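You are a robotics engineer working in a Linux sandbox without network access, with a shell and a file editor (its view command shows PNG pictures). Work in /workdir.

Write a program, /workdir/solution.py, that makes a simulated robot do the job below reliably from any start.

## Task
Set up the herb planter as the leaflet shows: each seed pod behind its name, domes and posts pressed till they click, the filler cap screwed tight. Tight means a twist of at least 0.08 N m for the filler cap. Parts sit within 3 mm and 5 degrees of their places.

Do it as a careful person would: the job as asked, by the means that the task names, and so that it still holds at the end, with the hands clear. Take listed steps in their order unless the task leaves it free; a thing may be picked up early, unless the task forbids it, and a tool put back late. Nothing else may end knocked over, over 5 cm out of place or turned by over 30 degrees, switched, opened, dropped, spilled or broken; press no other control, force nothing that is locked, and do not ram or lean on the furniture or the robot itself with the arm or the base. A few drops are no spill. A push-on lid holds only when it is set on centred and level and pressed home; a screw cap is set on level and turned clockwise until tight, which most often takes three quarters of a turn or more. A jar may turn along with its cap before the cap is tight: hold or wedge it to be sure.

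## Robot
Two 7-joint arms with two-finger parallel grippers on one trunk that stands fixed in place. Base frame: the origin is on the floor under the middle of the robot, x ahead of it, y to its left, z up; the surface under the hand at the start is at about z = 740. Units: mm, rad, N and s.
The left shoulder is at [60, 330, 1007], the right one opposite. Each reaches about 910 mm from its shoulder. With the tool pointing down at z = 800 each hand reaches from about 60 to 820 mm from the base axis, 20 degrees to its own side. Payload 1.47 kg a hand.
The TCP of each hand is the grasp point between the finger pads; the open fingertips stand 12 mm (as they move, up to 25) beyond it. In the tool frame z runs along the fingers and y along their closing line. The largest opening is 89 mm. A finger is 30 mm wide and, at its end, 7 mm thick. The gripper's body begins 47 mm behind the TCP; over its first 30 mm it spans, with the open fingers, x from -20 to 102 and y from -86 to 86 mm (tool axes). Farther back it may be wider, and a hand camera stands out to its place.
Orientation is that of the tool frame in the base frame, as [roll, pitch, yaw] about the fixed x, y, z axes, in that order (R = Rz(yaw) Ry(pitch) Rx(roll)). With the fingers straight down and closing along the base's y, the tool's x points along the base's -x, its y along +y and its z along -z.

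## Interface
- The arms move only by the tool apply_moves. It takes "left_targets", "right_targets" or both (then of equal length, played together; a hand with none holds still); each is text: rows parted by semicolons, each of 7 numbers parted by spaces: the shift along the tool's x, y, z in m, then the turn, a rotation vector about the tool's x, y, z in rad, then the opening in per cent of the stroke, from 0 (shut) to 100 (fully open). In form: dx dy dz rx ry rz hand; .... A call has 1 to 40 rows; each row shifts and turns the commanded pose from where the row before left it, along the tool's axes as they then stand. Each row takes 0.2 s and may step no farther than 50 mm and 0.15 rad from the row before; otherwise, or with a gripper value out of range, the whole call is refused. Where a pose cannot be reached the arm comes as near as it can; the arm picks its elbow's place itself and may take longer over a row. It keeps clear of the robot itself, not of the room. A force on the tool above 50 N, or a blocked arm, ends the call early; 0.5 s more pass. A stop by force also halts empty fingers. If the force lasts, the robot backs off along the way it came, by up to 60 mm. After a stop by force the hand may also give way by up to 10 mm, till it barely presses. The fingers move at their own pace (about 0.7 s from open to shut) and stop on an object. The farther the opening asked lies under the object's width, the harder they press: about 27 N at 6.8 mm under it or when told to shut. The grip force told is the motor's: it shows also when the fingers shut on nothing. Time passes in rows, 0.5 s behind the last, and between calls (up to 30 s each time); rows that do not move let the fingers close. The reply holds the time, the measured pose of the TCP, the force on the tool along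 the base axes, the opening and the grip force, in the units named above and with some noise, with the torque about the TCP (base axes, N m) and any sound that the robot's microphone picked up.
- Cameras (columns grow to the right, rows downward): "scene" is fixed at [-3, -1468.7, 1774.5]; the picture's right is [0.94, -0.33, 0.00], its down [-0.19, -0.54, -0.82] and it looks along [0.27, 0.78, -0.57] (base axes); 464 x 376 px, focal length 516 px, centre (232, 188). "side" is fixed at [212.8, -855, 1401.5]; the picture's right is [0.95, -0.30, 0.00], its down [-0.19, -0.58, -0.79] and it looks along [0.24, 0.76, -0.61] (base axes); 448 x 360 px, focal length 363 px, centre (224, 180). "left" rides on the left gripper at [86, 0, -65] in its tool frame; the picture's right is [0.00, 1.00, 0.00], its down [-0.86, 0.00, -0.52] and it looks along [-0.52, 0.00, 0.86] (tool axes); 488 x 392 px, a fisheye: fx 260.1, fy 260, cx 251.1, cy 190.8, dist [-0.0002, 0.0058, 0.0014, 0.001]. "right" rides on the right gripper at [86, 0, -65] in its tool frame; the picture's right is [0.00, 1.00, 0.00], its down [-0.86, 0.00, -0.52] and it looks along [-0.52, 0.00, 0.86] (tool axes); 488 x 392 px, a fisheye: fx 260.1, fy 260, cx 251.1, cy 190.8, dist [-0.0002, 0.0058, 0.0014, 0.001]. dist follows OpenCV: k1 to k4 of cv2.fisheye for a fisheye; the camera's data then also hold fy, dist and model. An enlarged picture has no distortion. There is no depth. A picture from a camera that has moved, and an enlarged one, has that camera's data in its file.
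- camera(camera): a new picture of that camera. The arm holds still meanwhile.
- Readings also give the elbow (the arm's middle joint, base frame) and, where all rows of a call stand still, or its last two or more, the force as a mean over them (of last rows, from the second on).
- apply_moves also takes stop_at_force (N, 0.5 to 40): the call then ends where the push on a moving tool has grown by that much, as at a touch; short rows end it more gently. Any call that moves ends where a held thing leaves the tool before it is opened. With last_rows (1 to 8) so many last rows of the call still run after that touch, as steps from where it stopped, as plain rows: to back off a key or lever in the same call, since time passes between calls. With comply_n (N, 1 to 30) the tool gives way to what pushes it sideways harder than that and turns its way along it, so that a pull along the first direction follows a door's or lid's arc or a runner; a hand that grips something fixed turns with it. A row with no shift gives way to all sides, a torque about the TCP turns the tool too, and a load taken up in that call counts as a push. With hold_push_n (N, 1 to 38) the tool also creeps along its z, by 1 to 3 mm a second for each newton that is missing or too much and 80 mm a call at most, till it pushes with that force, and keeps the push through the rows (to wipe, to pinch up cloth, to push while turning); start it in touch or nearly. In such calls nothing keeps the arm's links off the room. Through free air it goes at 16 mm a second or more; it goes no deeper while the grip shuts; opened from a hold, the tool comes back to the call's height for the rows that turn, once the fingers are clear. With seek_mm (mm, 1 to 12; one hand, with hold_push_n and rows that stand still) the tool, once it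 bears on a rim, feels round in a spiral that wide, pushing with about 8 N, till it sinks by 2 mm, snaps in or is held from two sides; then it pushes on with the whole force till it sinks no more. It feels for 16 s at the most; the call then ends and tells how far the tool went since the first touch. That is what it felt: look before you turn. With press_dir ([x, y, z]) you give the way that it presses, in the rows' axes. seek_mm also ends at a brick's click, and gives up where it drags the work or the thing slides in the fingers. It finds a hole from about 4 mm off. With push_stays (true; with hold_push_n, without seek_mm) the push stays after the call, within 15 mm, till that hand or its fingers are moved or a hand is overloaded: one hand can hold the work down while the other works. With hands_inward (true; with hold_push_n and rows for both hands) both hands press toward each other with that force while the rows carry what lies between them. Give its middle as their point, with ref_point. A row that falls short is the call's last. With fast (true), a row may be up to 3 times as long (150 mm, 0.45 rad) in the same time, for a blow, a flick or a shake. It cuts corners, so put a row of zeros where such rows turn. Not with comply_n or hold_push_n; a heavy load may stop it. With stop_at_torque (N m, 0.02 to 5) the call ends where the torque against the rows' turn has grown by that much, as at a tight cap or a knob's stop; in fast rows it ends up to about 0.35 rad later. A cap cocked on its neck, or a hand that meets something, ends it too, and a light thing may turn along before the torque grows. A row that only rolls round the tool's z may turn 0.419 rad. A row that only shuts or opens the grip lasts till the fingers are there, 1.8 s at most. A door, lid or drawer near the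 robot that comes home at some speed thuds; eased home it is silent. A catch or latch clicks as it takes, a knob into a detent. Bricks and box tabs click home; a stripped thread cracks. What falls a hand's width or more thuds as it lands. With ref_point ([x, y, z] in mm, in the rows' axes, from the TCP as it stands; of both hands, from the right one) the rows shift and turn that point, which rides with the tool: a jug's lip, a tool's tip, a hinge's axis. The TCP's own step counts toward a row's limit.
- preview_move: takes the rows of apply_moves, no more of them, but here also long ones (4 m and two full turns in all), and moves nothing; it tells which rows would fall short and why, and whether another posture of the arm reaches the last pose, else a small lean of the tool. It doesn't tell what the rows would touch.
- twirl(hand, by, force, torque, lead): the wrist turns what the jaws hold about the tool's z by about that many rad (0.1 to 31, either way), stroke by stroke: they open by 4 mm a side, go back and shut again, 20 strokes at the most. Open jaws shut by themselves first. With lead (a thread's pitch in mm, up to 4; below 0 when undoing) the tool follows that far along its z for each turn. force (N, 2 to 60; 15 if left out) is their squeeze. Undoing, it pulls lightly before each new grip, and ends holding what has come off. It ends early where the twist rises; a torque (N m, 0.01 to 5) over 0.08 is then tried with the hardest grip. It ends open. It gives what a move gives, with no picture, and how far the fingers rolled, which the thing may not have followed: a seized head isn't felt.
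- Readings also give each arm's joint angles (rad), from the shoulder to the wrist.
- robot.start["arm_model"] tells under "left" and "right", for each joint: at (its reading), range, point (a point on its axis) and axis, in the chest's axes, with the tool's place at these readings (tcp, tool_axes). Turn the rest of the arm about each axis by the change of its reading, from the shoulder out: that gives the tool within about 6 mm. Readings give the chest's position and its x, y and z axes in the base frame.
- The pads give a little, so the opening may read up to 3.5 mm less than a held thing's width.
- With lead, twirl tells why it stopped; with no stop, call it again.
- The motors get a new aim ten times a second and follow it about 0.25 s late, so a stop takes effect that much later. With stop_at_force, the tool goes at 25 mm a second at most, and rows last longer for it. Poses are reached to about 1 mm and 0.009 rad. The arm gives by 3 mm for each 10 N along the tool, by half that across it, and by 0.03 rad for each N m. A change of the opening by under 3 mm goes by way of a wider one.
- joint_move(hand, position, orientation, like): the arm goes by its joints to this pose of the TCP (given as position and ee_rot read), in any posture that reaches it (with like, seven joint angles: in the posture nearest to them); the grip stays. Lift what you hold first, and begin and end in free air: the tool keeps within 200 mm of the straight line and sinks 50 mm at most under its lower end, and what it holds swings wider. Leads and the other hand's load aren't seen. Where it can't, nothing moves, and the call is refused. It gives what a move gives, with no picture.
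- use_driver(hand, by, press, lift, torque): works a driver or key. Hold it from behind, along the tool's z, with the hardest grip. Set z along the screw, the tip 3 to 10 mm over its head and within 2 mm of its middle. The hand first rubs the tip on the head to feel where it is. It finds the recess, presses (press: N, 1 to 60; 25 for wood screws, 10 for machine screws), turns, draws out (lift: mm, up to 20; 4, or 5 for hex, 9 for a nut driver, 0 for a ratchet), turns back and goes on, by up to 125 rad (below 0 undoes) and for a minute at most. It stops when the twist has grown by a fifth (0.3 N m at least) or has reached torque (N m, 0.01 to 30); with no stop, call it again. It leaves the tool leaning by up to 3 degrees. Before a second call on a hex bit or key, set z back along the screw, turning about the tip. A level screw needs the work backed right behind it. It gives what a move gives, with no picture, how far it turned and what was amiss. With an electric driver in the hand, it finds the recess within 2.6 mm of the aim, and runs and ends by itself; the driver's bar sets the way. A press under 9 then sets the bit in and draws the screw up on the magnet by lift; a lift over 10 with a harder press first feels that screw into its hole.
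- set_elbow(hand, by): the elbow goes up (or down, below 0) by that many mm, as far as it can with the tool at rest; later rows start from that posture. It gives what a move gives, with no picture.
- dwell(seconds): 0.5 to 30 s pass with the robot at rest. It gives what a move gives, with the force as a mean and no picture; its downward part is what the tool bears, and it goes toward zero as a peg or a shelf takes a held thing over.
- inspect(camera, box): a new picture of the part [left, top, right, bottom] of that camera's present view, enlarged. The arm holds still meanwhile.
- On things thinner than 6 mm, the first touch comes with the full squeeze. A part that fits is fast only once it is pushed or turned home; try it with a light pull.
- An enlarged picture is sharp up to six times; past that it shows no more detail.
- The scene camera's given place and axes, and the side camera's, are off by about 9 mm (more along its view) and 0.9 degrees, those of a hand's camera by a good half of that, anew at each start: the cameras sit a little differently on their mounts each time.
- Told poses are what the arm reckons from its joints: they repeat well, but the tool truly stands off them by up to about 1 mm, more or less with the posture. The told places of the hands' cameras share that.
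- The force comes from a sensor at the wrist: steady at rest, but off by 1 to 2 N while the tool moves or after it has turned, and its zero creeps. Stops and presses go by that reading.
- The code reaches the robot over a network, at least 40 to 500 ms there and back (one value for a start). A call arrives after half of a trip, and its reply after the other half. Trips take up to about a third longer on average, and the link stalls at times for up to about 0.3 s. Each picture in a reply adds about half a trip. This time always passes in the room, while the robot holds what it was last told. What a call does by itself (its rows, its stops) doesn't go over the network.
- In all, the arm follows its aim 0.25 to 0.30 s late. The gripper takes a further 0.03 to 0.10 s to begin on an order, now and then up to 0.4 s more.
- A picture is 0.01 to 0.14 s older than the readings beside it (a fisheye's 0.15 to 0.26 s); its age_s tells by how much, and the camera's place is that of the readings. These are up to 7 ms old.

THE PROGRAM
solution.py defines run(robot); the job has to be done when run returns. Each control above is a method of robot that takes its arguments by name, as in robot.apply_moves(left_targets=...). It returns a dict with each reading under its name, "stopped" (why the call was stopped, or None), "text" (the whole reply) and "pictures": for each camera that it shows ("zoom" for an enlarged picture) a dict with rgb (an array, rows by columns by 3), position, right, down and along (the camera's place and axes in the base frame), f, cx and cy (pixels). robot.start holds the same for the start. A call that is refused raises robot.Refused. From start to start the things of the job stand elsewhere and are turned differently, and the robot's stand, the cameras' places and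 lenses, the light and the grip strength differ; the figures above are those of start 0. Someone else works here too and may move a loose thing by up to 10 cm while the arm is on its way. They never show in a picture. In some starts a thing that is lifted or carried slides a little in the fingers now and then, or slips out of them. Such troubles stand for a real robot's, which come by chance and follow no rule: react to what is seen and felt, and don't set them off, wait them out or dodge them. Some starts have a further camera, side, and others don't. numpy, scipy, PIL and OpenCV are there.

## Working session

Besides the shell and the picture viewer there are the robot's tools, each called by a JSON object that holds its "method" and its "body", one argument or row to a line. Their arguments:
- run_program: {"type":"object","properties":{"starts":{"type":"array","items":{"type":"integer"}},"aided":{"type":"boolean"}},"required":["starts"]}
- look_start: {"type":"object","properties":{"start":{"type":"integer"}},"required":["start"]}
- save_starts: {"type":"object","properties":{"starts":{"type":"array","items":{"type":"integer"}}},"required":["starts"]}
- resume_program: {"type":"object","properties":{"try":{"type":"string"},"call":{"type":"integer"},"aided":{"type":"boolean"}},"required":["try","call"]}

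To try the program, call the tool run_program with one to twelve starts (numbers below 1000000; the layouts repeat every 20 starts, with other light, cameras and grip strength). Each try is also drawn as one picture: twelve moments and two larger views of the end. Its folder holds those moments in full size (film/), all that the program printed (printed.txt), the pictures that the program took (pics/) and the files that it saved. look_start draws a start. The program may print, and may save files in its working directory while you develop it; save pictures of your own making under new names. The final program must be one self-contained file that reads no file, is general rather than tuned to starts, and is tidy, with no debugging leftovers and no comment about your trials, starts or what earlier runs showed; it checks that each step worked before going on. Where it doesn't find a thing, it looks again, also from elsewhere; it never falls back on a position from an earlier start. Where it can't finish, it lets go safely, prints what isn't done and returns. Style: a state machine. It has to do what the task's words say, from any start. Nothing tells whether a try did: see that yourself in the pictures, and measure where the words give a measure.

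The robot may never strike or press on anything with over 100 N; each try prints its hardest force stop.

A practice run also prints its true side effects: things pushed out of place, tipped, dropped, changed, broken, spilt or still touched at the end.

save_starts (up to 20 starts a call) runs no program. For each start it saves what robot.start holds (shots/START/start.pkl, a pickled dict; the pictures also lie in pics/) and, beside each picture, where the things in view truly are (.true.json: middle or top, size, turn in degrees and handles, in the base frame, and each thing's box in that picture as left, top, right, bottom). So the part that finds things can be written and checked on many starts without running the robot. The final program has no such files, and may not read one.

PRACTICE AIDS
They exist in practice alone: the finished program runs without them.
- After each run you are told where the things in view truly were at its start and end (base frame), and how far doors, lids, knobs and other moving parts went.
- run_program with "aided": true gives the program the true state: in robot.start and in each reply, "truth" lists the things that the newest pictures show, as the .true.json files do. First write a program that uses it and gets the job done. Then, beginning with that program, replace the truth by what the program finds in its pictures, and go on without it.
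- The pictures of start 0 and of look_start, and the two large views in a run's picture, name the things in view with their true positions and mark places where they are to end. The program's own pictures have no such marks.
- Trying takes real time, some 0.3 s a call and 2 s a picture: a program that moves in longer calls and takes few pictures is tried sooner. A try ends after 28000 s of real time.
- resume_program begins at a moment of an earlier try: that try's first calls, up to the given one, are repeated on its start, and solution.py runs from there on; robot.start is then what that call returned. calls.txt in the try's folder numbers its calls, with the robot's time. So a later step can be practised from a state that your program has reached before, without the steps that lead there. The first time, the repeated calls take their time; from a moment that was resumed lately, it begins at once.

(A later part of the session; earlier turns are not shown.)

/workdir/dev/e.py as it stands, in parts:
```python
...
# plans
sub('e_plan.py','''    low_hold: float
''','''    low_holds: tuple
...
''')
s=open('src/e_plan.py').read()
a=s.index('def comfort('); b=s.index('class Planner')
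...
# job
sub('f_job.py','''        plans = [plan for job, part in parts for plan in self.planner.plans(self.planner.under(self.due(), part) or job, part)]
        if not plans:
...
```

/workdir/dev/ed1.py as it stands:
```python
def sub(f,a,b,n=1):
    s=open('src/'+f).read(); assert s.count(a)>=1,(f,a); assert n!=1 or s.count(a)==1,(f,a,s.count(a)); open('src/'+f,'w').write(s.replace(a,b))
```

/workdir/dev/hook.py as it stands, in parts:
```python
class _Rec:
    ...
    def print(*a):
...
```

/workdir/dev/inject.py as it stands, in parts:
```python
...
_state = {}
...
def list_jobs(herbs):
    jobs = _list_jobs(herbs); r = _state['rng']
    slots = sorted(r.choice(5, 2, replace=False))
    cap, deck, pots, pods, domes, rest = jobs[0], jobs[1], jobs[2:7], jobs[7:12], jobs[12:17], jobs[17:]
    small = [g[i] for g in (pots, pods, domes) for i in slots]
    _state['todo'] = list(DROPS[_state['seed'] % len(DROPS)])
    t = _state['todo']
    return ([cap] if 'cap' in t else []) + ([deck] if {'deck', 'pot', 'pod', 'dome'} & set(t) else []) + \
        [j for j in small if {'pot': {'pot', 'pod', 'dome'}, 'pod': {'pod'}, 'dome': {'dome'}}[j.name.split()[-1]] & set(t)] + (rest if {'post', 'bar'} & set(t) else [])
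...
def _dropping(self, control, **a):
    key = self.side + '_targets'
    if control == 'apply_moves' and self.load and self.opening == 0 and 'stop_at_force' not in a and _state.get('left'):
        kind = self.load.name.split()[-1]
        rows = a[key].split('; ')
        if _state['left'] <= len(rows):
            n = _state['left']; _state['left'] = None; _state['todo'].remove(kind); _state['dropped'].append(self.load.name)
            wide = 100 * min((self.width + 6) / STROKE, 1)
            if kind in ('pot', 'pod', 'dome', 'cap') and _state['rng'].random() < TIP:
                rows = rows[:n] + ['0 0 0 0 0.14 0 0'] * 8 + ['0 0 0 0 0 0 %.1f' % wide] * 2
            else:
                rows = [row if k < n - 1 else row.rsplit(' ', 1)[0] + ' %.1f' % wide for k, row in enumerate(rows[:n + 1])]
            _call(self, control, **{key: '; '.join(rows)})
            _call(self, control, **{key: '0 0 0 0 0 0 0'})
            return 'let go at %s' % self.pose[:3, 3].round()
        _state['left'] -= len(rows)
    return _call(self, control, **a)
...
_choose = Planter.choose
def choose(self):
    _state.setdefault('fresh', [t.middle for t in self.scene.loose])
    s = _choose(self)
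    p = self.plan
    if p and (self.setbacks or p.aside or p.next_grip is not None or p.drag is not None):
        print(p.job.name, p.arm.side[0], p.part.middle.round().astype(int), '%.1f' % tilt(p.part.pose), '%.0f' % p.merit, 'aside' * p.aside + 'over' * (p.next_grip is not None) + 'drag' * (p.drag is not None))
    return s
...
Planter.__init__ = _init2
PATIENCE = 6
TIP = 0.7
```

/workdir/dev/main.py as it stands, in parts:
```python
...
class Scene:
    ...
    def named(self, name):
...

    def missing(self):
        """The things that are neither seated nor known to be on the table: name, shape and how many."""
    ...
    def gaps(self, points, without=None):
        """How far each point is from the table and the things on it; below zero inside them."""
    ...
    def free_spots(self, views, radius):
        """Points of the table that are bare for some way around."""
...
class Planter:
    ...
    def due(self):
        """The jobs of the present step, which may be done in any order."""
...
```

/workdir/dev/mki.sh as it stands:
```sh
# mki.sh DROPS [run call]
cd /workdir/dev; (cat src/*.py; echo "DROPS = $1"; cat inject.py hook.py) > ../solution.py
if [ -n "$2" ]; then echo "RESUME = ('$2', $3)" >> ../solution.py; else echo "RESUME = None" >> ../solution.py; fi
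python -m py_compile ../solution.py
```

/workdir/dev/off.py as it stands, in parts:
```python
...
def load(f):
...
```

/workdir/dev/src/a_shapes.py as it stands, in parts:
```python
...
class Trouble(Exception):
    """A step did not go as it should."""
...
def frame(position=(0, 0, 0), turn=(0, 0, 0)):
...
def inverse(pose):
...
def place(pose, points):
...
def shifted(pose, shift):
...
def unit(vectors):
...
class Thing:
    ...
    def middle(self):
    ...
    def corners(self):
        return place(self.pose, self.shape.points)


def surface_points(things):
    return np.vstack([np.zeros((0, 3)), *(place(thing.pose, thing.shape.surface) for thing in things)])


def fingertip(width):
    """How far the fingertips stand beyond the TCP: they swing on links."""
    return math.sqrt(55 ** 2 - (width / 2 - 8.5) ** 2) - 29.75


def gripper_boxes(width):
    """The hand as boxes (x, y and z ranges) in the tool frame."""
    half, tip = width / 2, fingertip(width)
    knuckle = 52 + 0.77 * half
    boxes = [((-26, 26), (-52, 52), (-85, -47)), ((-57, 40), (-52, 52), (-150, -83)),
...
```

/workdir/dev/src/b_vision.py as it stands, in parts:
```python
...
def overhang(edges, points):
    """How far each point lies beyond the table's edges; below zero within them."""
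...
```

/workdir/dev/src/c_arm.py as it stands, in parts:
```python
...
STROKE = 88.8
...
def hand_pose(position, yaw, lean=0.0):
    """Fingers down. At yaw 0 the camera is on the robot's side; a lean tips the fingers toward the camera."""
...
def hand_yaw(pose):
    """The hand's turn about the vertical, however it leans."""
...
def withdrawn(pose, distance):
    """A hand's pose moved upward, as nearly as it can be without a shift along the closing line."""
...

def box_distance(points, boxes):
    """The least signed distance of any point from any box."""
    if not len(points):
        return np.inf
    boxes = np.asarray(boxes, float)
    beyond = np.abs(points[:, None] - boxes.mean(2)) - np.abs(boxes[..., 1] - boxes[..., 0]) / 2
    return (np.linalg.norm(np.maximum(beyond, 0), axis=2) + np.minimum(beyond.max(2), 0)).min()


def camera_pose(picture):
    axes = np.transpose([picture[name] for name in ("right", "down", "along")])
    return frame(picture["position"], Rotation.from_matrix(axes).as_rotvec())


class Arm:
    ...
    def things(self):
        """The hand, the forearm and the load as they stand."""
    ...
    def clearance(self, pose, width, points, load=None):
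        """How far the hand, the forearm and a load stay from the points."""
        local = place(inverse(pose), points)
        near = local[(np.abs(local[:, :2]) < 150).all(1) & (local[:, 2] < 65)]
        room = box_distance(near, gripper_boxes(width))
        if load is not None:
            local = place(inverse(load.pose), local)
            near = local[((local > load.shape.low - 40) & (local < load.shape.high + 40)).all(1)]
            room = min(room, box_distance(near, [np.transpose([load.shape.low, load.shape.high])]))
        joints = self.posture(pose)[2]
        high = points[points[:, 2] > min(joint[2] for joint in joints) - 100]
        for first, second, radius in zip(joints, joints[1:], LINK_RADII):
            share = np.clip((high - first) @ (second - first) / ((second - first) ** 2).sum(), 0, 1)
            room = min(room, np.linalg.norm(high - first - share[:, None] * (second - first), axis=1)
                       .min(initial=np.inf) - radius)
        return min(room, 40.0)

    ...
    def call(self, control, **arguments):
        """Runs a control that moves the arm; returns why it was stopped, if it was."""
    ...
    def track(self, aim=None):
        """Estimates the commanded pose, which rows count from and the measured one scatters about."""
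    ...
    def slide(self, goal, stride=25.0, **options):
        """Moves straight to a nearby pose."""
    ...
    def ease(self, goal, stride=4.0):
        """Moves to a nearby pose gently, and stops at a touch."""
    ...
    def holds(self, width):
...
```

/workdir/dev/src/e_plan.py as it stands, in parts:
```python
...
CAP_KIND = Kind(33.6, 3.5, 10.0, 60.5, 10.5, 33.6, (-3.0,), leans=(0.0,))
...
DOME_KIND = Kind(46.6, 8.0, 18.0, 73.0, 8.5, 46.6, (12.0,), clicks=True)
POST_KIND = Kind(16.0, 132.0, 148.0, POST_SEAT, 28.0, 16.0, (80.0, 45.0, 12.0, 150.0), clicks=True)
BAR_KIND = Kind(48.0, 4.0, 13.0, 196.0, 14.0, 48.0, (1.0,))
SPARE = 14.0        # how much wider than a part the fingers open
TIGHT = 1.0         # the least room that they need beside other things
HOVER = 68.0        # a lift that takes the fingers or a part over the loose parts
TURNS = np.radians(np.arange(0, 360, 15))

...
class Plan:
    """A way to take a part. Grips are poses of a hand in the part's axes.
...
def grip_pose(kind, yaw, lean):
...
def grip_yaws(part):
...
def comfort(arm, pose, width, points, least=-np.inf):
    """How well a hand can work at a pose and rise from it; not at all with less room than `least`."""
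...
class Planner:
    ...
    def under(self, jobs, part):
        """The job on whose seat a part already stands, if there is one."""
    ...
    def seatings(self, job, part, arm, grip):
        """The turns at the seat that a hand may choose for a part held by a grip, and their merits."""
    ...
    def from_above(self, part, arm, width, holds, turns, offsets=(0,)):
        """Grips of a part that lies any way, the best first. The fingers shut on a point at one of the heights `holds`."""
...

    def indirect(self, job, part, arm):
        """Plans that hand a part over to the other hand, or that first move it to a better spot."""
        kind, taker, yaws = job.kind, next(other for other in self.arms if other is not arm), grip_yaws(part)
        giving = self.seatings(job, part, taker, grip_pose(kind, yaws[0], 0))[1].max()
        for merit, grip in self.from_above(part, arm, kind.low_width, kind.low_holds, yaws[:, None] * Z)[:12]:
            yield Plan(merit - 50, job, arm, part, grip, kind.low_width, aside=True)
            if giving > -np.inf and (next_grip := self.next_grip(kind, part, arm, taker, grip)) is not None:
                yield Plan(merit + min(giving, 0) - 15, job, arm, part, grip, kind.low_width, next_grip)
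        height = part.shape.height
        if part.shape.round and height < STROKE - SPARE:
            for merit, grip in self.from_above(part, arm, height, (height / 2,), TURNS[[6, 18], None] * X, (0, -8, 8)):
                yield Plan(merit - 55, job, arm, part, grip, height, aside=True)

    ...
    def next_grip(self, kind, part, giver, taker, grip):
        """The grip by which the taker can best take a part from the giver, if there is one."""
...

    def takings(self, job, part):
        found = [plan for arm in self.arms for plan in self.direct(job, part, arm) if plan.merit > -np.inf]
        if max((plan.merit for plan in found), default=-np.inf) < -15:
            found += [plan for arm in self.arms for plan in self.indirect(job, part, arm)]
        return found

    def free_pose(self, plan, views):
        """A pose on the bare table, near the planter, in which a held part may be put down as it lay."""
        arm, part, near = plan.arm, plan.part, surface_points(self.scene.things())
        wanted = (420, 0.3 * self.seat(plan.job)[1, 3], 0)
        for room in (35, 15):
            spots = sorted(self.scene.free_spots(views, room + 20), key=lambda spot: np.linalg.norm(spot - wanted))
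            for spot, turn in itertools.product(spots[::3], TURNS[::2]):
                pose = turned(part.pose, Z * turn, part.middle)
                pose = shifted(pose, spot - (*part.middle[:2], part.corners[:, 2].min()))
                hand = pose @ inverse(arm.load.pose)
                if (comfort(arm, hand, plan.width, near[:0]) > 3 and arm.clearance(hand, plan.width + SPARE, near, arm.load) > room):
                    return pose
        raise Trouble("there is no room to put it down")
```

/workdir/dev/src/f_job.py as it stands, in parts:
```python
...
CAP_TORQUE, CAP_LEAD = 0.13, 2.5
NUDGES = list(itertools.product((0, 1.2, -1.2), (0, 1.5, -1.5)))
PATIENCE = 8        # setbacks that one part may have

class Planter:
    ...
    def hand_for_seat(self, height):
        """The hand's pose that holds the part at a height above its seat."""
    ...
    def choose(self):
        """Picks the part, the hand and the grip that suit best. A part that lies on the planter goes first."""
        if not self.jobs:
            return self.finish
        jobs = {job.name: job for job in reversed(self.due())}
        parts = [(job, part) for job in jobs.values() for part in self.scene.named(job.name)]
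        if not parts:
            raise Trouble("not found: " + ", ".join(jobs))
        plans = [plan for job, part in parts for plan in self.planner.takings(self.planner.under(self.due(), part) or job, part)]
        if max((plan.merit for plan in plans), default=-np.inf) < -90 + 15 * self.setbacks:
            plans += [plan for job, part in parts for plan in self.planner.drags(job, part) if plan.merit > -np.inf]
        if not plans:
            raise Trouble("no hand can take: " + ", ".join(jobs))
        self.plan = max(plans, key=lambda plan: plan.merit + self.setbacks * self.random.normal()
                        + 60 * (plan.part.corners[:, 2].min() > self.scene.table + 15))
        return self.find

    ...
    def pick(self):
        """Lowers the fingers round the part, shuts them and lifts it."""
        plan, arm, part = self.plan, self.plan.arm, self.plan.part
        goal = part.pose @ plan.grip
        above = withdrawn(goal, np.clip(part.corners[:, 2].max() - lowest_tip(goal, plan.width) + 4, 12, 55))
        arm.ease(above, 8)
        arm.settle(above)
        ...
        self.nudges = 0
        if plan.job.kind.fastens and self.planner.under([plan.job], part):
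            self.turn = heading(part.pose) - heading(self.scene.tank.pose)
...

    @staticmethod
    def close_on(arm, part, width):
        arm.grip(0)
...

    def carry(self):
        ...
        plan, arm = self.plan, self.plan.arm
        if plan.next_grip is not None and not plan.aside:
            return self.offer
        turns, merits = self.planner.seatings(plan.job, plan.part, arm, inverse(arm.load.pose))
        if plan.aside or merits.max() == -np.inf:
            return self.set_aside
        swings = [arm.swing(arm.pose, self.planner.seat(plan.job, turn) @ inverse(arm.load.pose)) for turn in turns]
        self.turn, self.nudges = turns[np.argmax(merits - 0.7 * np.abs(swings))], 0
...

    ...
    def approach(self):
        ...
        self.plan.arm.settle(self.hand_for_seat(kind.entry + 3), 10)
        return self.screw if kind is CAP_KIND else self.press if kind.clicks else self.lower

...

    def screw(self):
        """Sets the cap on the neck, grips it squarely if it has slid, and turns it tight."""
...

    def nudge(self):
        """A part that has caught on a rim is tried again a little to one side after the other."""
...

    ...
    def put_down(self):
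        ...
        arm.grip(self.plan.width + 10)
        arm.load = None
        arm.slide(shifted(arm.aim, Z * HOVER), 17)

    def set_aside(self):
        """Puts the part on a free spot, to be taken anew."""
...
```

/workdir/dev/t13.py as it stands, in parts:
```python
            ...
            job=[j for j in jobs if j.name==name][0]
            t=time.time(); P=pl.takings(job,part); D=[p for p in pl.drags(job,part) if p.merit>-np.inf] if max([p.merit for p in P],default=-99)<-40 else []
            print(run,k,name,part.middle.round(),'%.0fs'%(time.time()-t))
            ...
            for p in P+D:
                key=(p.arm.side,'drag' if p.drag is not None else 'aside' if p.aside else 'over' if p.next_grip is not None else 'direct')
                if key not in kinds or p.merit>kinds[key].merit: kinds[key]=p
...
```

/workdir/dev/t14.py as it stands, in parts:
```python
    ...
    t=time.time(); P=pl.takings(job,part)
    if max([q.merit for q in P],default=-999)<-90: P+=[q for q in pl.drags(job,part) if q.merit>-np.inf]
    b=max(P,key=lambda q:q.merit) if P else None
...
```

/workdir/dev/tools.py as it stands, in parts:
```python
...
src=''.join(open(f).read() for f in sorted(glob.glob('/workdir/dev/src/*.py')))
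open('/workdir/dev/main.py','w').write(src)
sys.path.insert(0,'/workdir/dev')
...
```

```bash
cd /workdir/dev; export OMP_NUM_THREADS=1; python - <<'EOF'
from ed1 import sub
s=open('src/e_plan.py').read()
a=s.index('    def indirect(self'); b=s.index('    @staticmethod\n    def offered')
s=s[:a]+'''    def handovers(self, job, part, arm):
        """Plans that take a part by its lower end and hand it over to the other hand."""
        kind, taker, yaws = job.kind, next(other for other in self.arms if other is not arm), grip_yaws(part)
        giving = self.seatings(job, part, taker, grip_pose(kind, yaws[0], 0))[1].max()
        offsets = (0,) if part.shape.round else (-40, 40)
        for merit, grip in self.from_above(part, arm, kind.low_width, kind.low_holds, yaws[:, None] * Z, offsets)[:12]:
            if giving > -np.inf and (next_grip := self.next_grip(kind, part, arm, taker, grip)) is not None:
                yield Plan(merit + min(giving, 0) - 15, job, arm, part, grip, kind.low_width, next_grip)

    def asides(self, job, part, arm, penalty=50):
        """Plans that only move a part to a free spot, held across or by its top and bottom."""
        kind, height, across = job.kind, part.shape.height, grip_yaws(part)[:, None] * Z
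        offsets = (0,) if part.shape.round else (0, -30, 30)
        ways = [(kind.width, (kind.tips + 9,), across, offsets), (kind.low_width, kind.low_holds, across, offsets)]
        if height < STROKE - SPARE:
            ways.append((height, (height / 2,), TURNS[[6, 18], None] * X, (0, -8, 8) if part.shape.round else (-30, 30)))
        for width, *way in ways:
            for merit, grip in self.from_above(part, arm, width, *way)[:4]:
                yield Plan(merit - penalty, job, arm, part, grip, width, aside=True)

    def drags(self, job, part, arm):
        """Plans that press the shut fingers on a long part that lies flat, and draw it away from the tank."""
        scene, across = self.scene, part.pose[:3, 0]
        drag = DRAG * across * np.sign(across @ (part.middle - scene.tank.position))
        points = surface_points([part]) + drag
        if (part.shape.round or abs(part.pose[2, 2]) < 0.99 or scene.gaps(points + 5 * Z, part).min() < 0
                or overhang(scene.edges, points).max() > 20):
            return
        near, top = surface_points(scene.things(part)), points[:, 2].max()
        for yaw in TURNS:
            pose = hand_pose((*part.middle[:2], top + fingertip(0)), yaw)
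            merit = min(comfort(arm, shifted(pose, share * drag), -6, near, TIGHT) for share in (0, 1))
            yield Plan(merit - 50, job, arm, part, inverse(part.pose) @ pose, 0.0, drag=drag)

    def clearings(self, jobs, job, part):
        """Plans that make room round a hemmed-in part: it is dragged into the open, or a neighbour is moved away."""
        points, found = surface_points([part]), []
        for arm in self.arms:
            found += self.drags(job, part, arm)
            for other, its_job in itertools.product(self.scene.loose, {job.name: job for job in jobs}.values()):
                if other is not part and other.name == its_job.name and (gap := other.distance(points)) < 45:
                    found += self.asides(its_job, other, arm, 65 + gap)
        return [plan for plan in found if plan.merit > -np.inf]

'''+s[b:]
open('src/e_plan.py','w').write(s)
sub('e_plan.py','''            found += [plan for arm in self.arms for plan in self.indirect(job, part, arm)]
''','''            found += [plan for arm in self.arms for way in (self.handovers, self.asides) for plan in way(job, part, arm)]
''')
sub('e_plan.py','''    def takings(self, job, part):
''','''    def takings(self, job, part):
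        """Plans that take a part: straight to its seat if that goes well enough."""
''')
s=open('src/e_plan.py').read()
a=s.index('    def free_pose(self')
s=s[:a]+'''    def free_pose(self, plan, views):
        """A pose on the bare table for a held part: as it lay, but tipped toward upright if it was long and on edge."""
        arm, shape, lying, near = plan.arm, plan.part.shape, plan.part.pose, surface_points(self.scene.things())
        if not shape.round and abs(lying[2, 2]) < 0.6:
            lying = frame(turn=0.6 * unit(np.cross(lying[:3, 2], Z))) @ lying
        for room in (35, 15):
            spots = sorted(self.scene.free_spots(views, room + 20), key=lambda spot: np.hypot(spot[0] - 420, spot[1]))
            for spot, turn in itertools.product(spots[::3], TURNS[::2]):
                part = Thing(plan.part.name, shape, frame(turn=Z * turn) @ lying)
                part.pose = shifted(part.pose, spot - (*part.middle[:2], part.corners[:, 2].min()))
                hand = part.pose @ inverse(arm.load.pose)
                if (overhang(self.scene.edges, part.corners).max() < -10 and comfort(arm, hand, plan.width, near[:0]) > 0
                        and arm.clearance(hand, plan.width + SPARE, near, arm.load) > room):
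                    return part.pose
        raise Trouble("there is no room to put it down")
'''
open('src/e_plan.py','w').write(s)
sub('e_plan.py','''TURNS = np''','''DRAG = 35.0         # a shift that lets the fingers in beside the tank
TURNS = np''')
sub('e_plan.py','(80.0, 45.0, 12.0, 150.0)','(80.0, 45.0, 115.0, 12.0)')
sub('a_shapes.py','''        return place(self.pose, self.shape.points)

''','''        return place(self.pose, self.shape.points)

    def distance(self, points):
        """How near the points come to the box round the thing."""
        return box_distance(place(inverse(self.pose), points), [np.transpose([self.shape.low, self.shape.high])])


def box_distance(points, boxes):
    """The least signed distance of any point from any box."""
    if not len(points):
        return np.inf
    boxes = np.asarray(boxes, float)
    beyond = np.abs(points[:, None] - boxes.mean(2)) - np.abs(boxes[..., 1] - boxes[..., 0]) / 2
    return (np.linalg.norm(np.maximum(beyond, 0), axis=2) + np.minimum(beyond.max(2), 0)).min()

''')
s=open('src/c_arm.py').read()
a=s.index('def box_distance'); b=s.index('def camera_pose'); open('src/c_arm.py','w').write(s[:a]+s[b:])
sub('c_arm.py','''            local = place(inverse(load.pose), local)
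            near = local[((local > load.shape.low - 40) & (local < load.shape.high + 40)).all(1)]
            room = min(room, box_distance(near, [np.transpose([load.shape.low, load.shape.high])]))
''','''            room = min(room, load.distance(local[np.linalg.norm(local - load.middle, axis=1) < load.shape.radius + 40]))
''')
# job
sub('f_job.py','''        if not parts:
            raise Trouble("not found: " + ", ".join(jobs))
''','''        lost = [name for name, _, _ in self.scene.missing() if name in jobs]
        if not parts or lost and 0 < self.setbacks < 3:
            raise Trouble("not found: " + ", ".join(lost))
''')
sub('f_job.py','''self.planner.drags(job, part) if plan.merit > -np.inf]''','''self.planner.clearings(self.jobs, job, part)]''')
sub('f_job.py','''        if plan.job.kind.fastens and self.planner.under([plan.job], part):''','''        if plan.job.kind.fastens and not plan.aside and self.planner.under([plan.job], part):''')
sub('f_job.py','''        if plan.next_grip is not None and not plan.aside:
            return self.offer
        turns, merits = self.planner.seatings(plan.job, plan.part, arm, inverse(arm.load.pose))
        if plan.aside or merits.max() == -np.inf:
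            return self.set_aside
''','''        if plan.aside or plan.next_grip is not None:
            return self.set_aside if plan.aside else self.offer
        turns, merits = self.planner.seatings(plan.job, plan.part, arm, inverse(arm.load.pose))
        if merits.max() == -np.inf:
            return self.set_aside
''')
sub('f_job.py','return self.screw if kind is CAP_KIND','return self.set_on if kind is CAP_KIND')
s=open('src/f_job.py').read()
a=s.index('    def screw(self)'); b=s.index('    def nudge(self)')
s=s[:a]+'''    def set_on(self):
        """Sets the cap on the neck and grips it anew, squarely and with no load on the wrist."""
        arm, kind = self.plan.arm, self.plan.job.kind
        stopped = arm.slide(self.hand_for_seat(-2), 1.5, rest=1, stop_at_force=4)
        if not arm.holds(kind.width):
            raise Trouble(stopped)
        if self.height() > 7.5:
            return self.nudge
        cap, square, arm.load = arm.held, grip_pose(kind, hand_yaw(inverse(arm.load.pose)), 0), None
        arm.grip(kind.width + 10)
        arm.ease(cap.pose @ square, 2)
        self.close_on(arm, cap, kind.width)
        return self.screw

    def screw(self):
        """Turns the cap till it is tight. One that stops before it is down is undone."""
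        arm = self.plan.arm
        for _ in range(3):
            if stopped := arm.call("twirl", hand=arm.side, by=20, force=15, torque=CAP_TORQUE, lead=CAP_LEAD):
                break
        arm.track()
        if stopped and "torque asked" in stopped and self.height() < 3:
            self.plan.job.fastened = True
            return self.release
        arm.call("twirl", hand=arm.side, by=-16, force=25, lead=-CAP_LEAD)
        raise Trouble("it does not get tight")

'''+s[b:]
open('src/f_job.py','w').write(s)
sub('f_job.py','''        arm.load = None
        arm.slide(shifted(arm.aim, Z * HOVER), 17)

    def set_aside''','''        arm.load = None
        arm.slide(withdrawn(arm.aim, HOVER), 17)

    def set_aside''')
sub('f_job.py','PATIENCE = 8 ','PATIENCE = 10')
EOF
sed -i 's/P+=\[q for q in pl.drags(job,part) if q.merit>-np.inf\]/P+=pl.clearings(jobs[jobs.index(job):],job,part)/; s/key=.none. if not b else /key="none" if not b else "clear "+b.part.name[-4:] if b.part is not part else /; s/key!=.drag.)/key!="drag" and b.part is part)/' t14.py
sed -i 's/D=\[p for p in pl.drags(job,part) if p.merit>-np.inf\]/D=pl.clearings([j for j in jobs if sc.named(j.name)],job,part)/; s/key=(p.arm.side,/key=(p.arm.side,"clear "+p.part.name+str(p.part.middle.round()) if p.part is not part else /' t13.py
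(for n in deck 'lamp bar' 'filler cap' post; do timeout 130 python t14.py "$n" 40; done > a.log 2>&1 &) ; for n in 'sage pod' 'net pot' dome; do timeout 180 python t14.py "$n" 50; done; cat a.log
```

```text
2 30 lie 1.6 [ 345. -120.  770.] none None 1s
30 34 lie 0.0 [475.  24. 749.] aside -78 1s
36 28 lie 1.6 [359.   3. 769.] none None 1s
38 30 lie 0.0 [307. -87. 749.] aside -78 1s
39 31 lie 0.0 [ 328. -117.  749.] aside -77 1s
deck {'0.0 aside': 3, '0.0 direct': 11, '0.0 drag': 5, '1.6 aside': 8, '1.6 clear dome': 1, '1.6 none': 2, '3.1 over': 10}
1 29 lie 1.6 [531. -97. 766.] aside -69 1s
3 31 lie 1.6 [ 538. -155.  765.] aside -62 1s
9 37 lie 3.1 [698. -77. 750.] none None 4s
10 38 lie 1.6 [652. -33. 763.] aside -78 1s
18 34 lie 3.1 [684. -17. 751.] none None 4s
20 36 lie 0.0 [572.  21. 749.] aside -88 5s
22 38 lie 1.6 [648. -58. 763.] none None 2s
26 30 lie 1.6 [518. -65. 765.] aside -62 1s
lamp bar {'0.0 aside': 1, '0.0 direct': 10, '0.0 drag': 7, '1.6 aside': 9, '1.6 none': 1, '3.1 none': 2, '3.1 over': 10}Traceback (most recent call last):
  File "/workdir/dev/t14.py", line 2, in <module>
    from ds import *
  File "/workdir/dev/ds.py", line 31, in <module>
    SHN={n:s for n,s,c in STOCK}; SHN.update({'spare '+n:s for n,s,c in STOCK})
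                          ^^^^^
NameError: name 'STOCK' is not defined
```

```bash
cd /workdir/dev; export OMP_NUM_THREADS=1; python - <<'EOF'
s=open('tools.py').read()
s=s.replace("open('/workdir/dev/main.py','w').write(src)","import os as _os\nopen('/workdir/dev/main.%d'%_os.getpid(),'w').write(src); _os.replace('/workdir/dev/main.%d'%_os.getpid(),'/workdir/dev/main.py')")
open('tools.py','w').write(s)
EOF
cat a.log | tail -n 3; time timeout 250 python -u -m cProfile -s cumtime t14.py 'sage pod' 12 | head -40
```

```text
22 38 lie 1.6 [648. -58. 763.] none None 2s
26 30 lie 1.6 [518. -65. 765.] aside -62 1s
lamp bar {'0.0 aside': 1, '0.0 direct': 10, '0.0 drag': 7, '1.6 aside': 9, '1.6 none': 1, '3.1 none': 2, '3.1 over': 10}
0 28 lie 1.5 [ 377. -132.  752.] aside -80 3s
10 38 lie 1.5 [ 635. -152.  752.] aside -88 2s
sage pod {'0.0 direct': 6, '1.5 aside': 2, '1.5 clear dome': 1, '1.5 over': 1, '3.1 over': 2}
         3823279 function calls (3806422 primitive calls) in 40.246 seconds

   Ordered by: cumulative time

   ncalls  tottime  percall  cumtime  percall filename:lineno(function)
    537/1    0.006    0.000   40.248   40.248 {built-in method builtins.exec}
        1    0.011    0.011   40.248   40.248 t14.py:1(<module>)
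       12    0.001    0.000   36.378    3.032 main.py:1494(takings)
     5655    8.914    0.002   31.190    0.006 main.py:265(box_distance)
       55    0.003    0.000   23.710    0.431 main.py:1430(handovers)
     4134    0.020    0.000   21.018    0.005 main.py:1344(comfort)
   156601   20.471    0.000   20.471    0.000 {method 'reduce' of 'numpy.ufunc' objects}
     1838    0.117    0.000   20.150    0.011 main.py:1335(elbow_room)
     3428    1.923    0.001   20.033    0.006 main.py:866(clearance)
       54    0.184    0.003   17.368    0.322 main.py:1412(from_above)
       43    0.046    0.001   16.759    0.390 main.py:1480(next_grip)
     8974    0.019    0.000   13.395    0.001 {method 'max' of 'numpy.ndarray' objects}
     9076    0.009    0.000   13.376    0.001 _methods.py:41(_amax)
       62    0.001    0.000   11.835    0.191 main.py:1439(asides)
   150328    3.433    0.000    9.838    0.000 _linalg.py:2623(norm)
      384    0.010    0.000    3.849    0.010 main.py:1399(direct)
        1    0.000    0.000    3.019    3.019 main.py:1464(clearings)
       27    0.004    0.000    2.940    0.109 main.py:1389(seatings)
    14361    0.686    0.000    1.820    0.000 main.py:830(posture)
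       72    0.003    0.000    1.203    0.017 __init__.py:1(<module>)
    15168    0.925    0.000    0.935    0.000 main.py:41(place)
     8076    0.012    0.000    0.884    0.000 main.py:845(reaches)
    96730    0.643    0.000    0.854    0.000 main.py:30(frame)
     3428    0.007    0.000    0.765    0.000 {method 'all' of 'numpy.ndarray' objects}
     3476    0.003    0.000    0.759    0.000 _methods.py:66(_all)
    86167    0.202    0.000    0.636    0.000 main.py:53(unit)
    651/1    0.003    0.000    0.560    0.560 <frozen importlib._bootstrap>:1349(_find_and_load)
    649/1    0.002    0.000    0.560    0.560 <frozen importlib._bootstrap>:1304(_find_and_load_unlocked)
    622/1    0.002    0.000    0.560    0.560 <frozen importlib._bootstrap>:911(_load_unlocked)
    509/1    0.001    0.000    0.560    0.560 <frozen importlib._bootstrap_external>:1017(exec_module)
   1536/3    0.002    0.000    0.560    0.187 <frozen importlib._bootstrap>:480(_call_with_frames_removed)
        1    0.000    0.000    0.559    0.559 ds.py:1(<module>)
real	0m40.388s
user	0m35.224s
sys	0m5.017s
```

```bash
cd /workdir/dev; export OMP_NUM_THREADS=1; python - <<'EOF'
from ed1 import sub
sub('a_shapes.py','''    boxes = np.asarray(boxes, float)
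    beyond = np.abs(points[:, None] - boxes.mean(2)) - np.abs(boxes[..., 1] - boxes[..., 0]) / 2
    return (np.linalg.norm(np.maximum(beyond, 0), axis=2) + np.minimum(beyond.max(2), 0)).min()
''','''    first, second = np.float32(boxes).T[..., None]
    beyond = np.abs(np.ascontiguousarray(points.T, np.float32)[:, None] - (first + second) / 2) - np.abs(second - first) / 2
    return float((np.linalg.norm(np.maximum(beyond, 0), axis=0) + np.minimum(beyond.max(0), 0)).min())
''')
EOF
(for n in 'filler cap' post dome; do timeout 170 python -u t14.py "$n" 40; done > a.log 2>&1 &) ; time (for n in 'sage pod' 'net pot'; do timeout 250 python -u t14.py "$n" 60; done); sleep 20; cat a.log
```

```text
0 28 lie 1.5 [ 377. -132.  752.] aside -80 1s
10 38 lie 1.5 [ 635. -152.  752.] aside -88 1s
17 33 lie 1.5 [ 474. -130.  752.] aside -87 1s
29 33 lie 0.0 [ 474. -247.  772.] aside -76 9s
sage pod {'0.0 aside': 1, '0.0 direct': 19, '1.5 aside': 6, '1.5 clear  bar': 1, '1.5 clear  pod': 1, '1.5 clear dome': 1, '1.5 over': 12, '3.1 clear  bar': 1, '3.1 over': 18}
net pot {'0.0 direct': 11, '1.3 aside': 8, '1.3 over': 21, '3.1 over': 20}
filler cap {'0.0 clear  pod': 1, '0.0 clear dome': 1, '0.0 direct': 21, '3.1 aside': 2, '3.1 clear  pod': 2, '3.1 over': 13}
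post {'1.6 aside': 9, '1.6 clear  bar': 9, '1.6 clear post': 1, '1.6 over': 21}
11 39 lie 0.0 [ 456. -182.  755.] aside -84 9s
dome {'0.0 aside': 1, '0.0 direct': 17, '1.6 aside': 2, '1.6 over': 11, '3.1 over': 9}
real	4m46.942s
user	3m36.801s
sys	1m6.728s
```

```bash
cd /workdir/dev; python - <<'EOF'
s=open('inject.py').read()
s=s.replace("""            else:
                rows = [row""","""            elif kind in ('deck', 'bar') and _state['rng'].random() < TIP:
                rows = rows[:n] + ['0 0 -0.03 0 0 0 0'] * 2 + ['0 0 0 0.14 0 0 0'] * 8 + ['0 0 0 0 0 0 %.1f' % min(wide + 25, 100)] * 2 + ['0 0 -0.03 0 0 0 %.1f' % min(wide + 25, 100)] * 2
            else:
                rows = [row""")
s=s.replace("""    s = _choose(self)
""","""    for job in self.due() if self.jobs else ():
        key = 'shove ' + job.name.split()[-1]
        if key in _state['todo']:
            _state['todo'].remove(key); part = self.scene.named(job.name)[0]; tank = self.scene.tank
            gap = _np.abs(place(inverse(tank.pose), part.corners)[:, 0]).min() - 55
            global DRAG
            keep, DRAG = DRAG, -(gap - 3)
            plans = [p for arm in self.arms for p in self.planner.drags(job, part, arm) if p.merit > -_np.inf]; DRAG = keep
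            if plans:
                self.plan = max(plans, key=lambda p: p.merit); print('shove', job.name, part.middle.round(), self.plan.drag.round())
                return self.find
    s = _choose(self)
""")
s=s.replace("""    t = _state['todo']
""","""    t = [x.split()[-1] for x in _state['todo']]
""")
s=s.replace("PATIENCE = 6\nTIP = 0.7","PATIENCE = 7\nTIP = 0.6")
open('inject.py','w').write(s)
EOF
sh mki.sh "[['shove deck','pot','pot','shove bar'],['cap','deck','pod','pod'],['shove deck','pod','pod','dome'],['post','post','bar'],['pot','pot','dome','dome']]"; rm -f ../runs/01[3-5]*/log.pkl ../runs/01[3-5]*/fits.pkl; df -h /workdir | tail -1
```

```text
/dev/vda        252G   15G   67G  18% /
```

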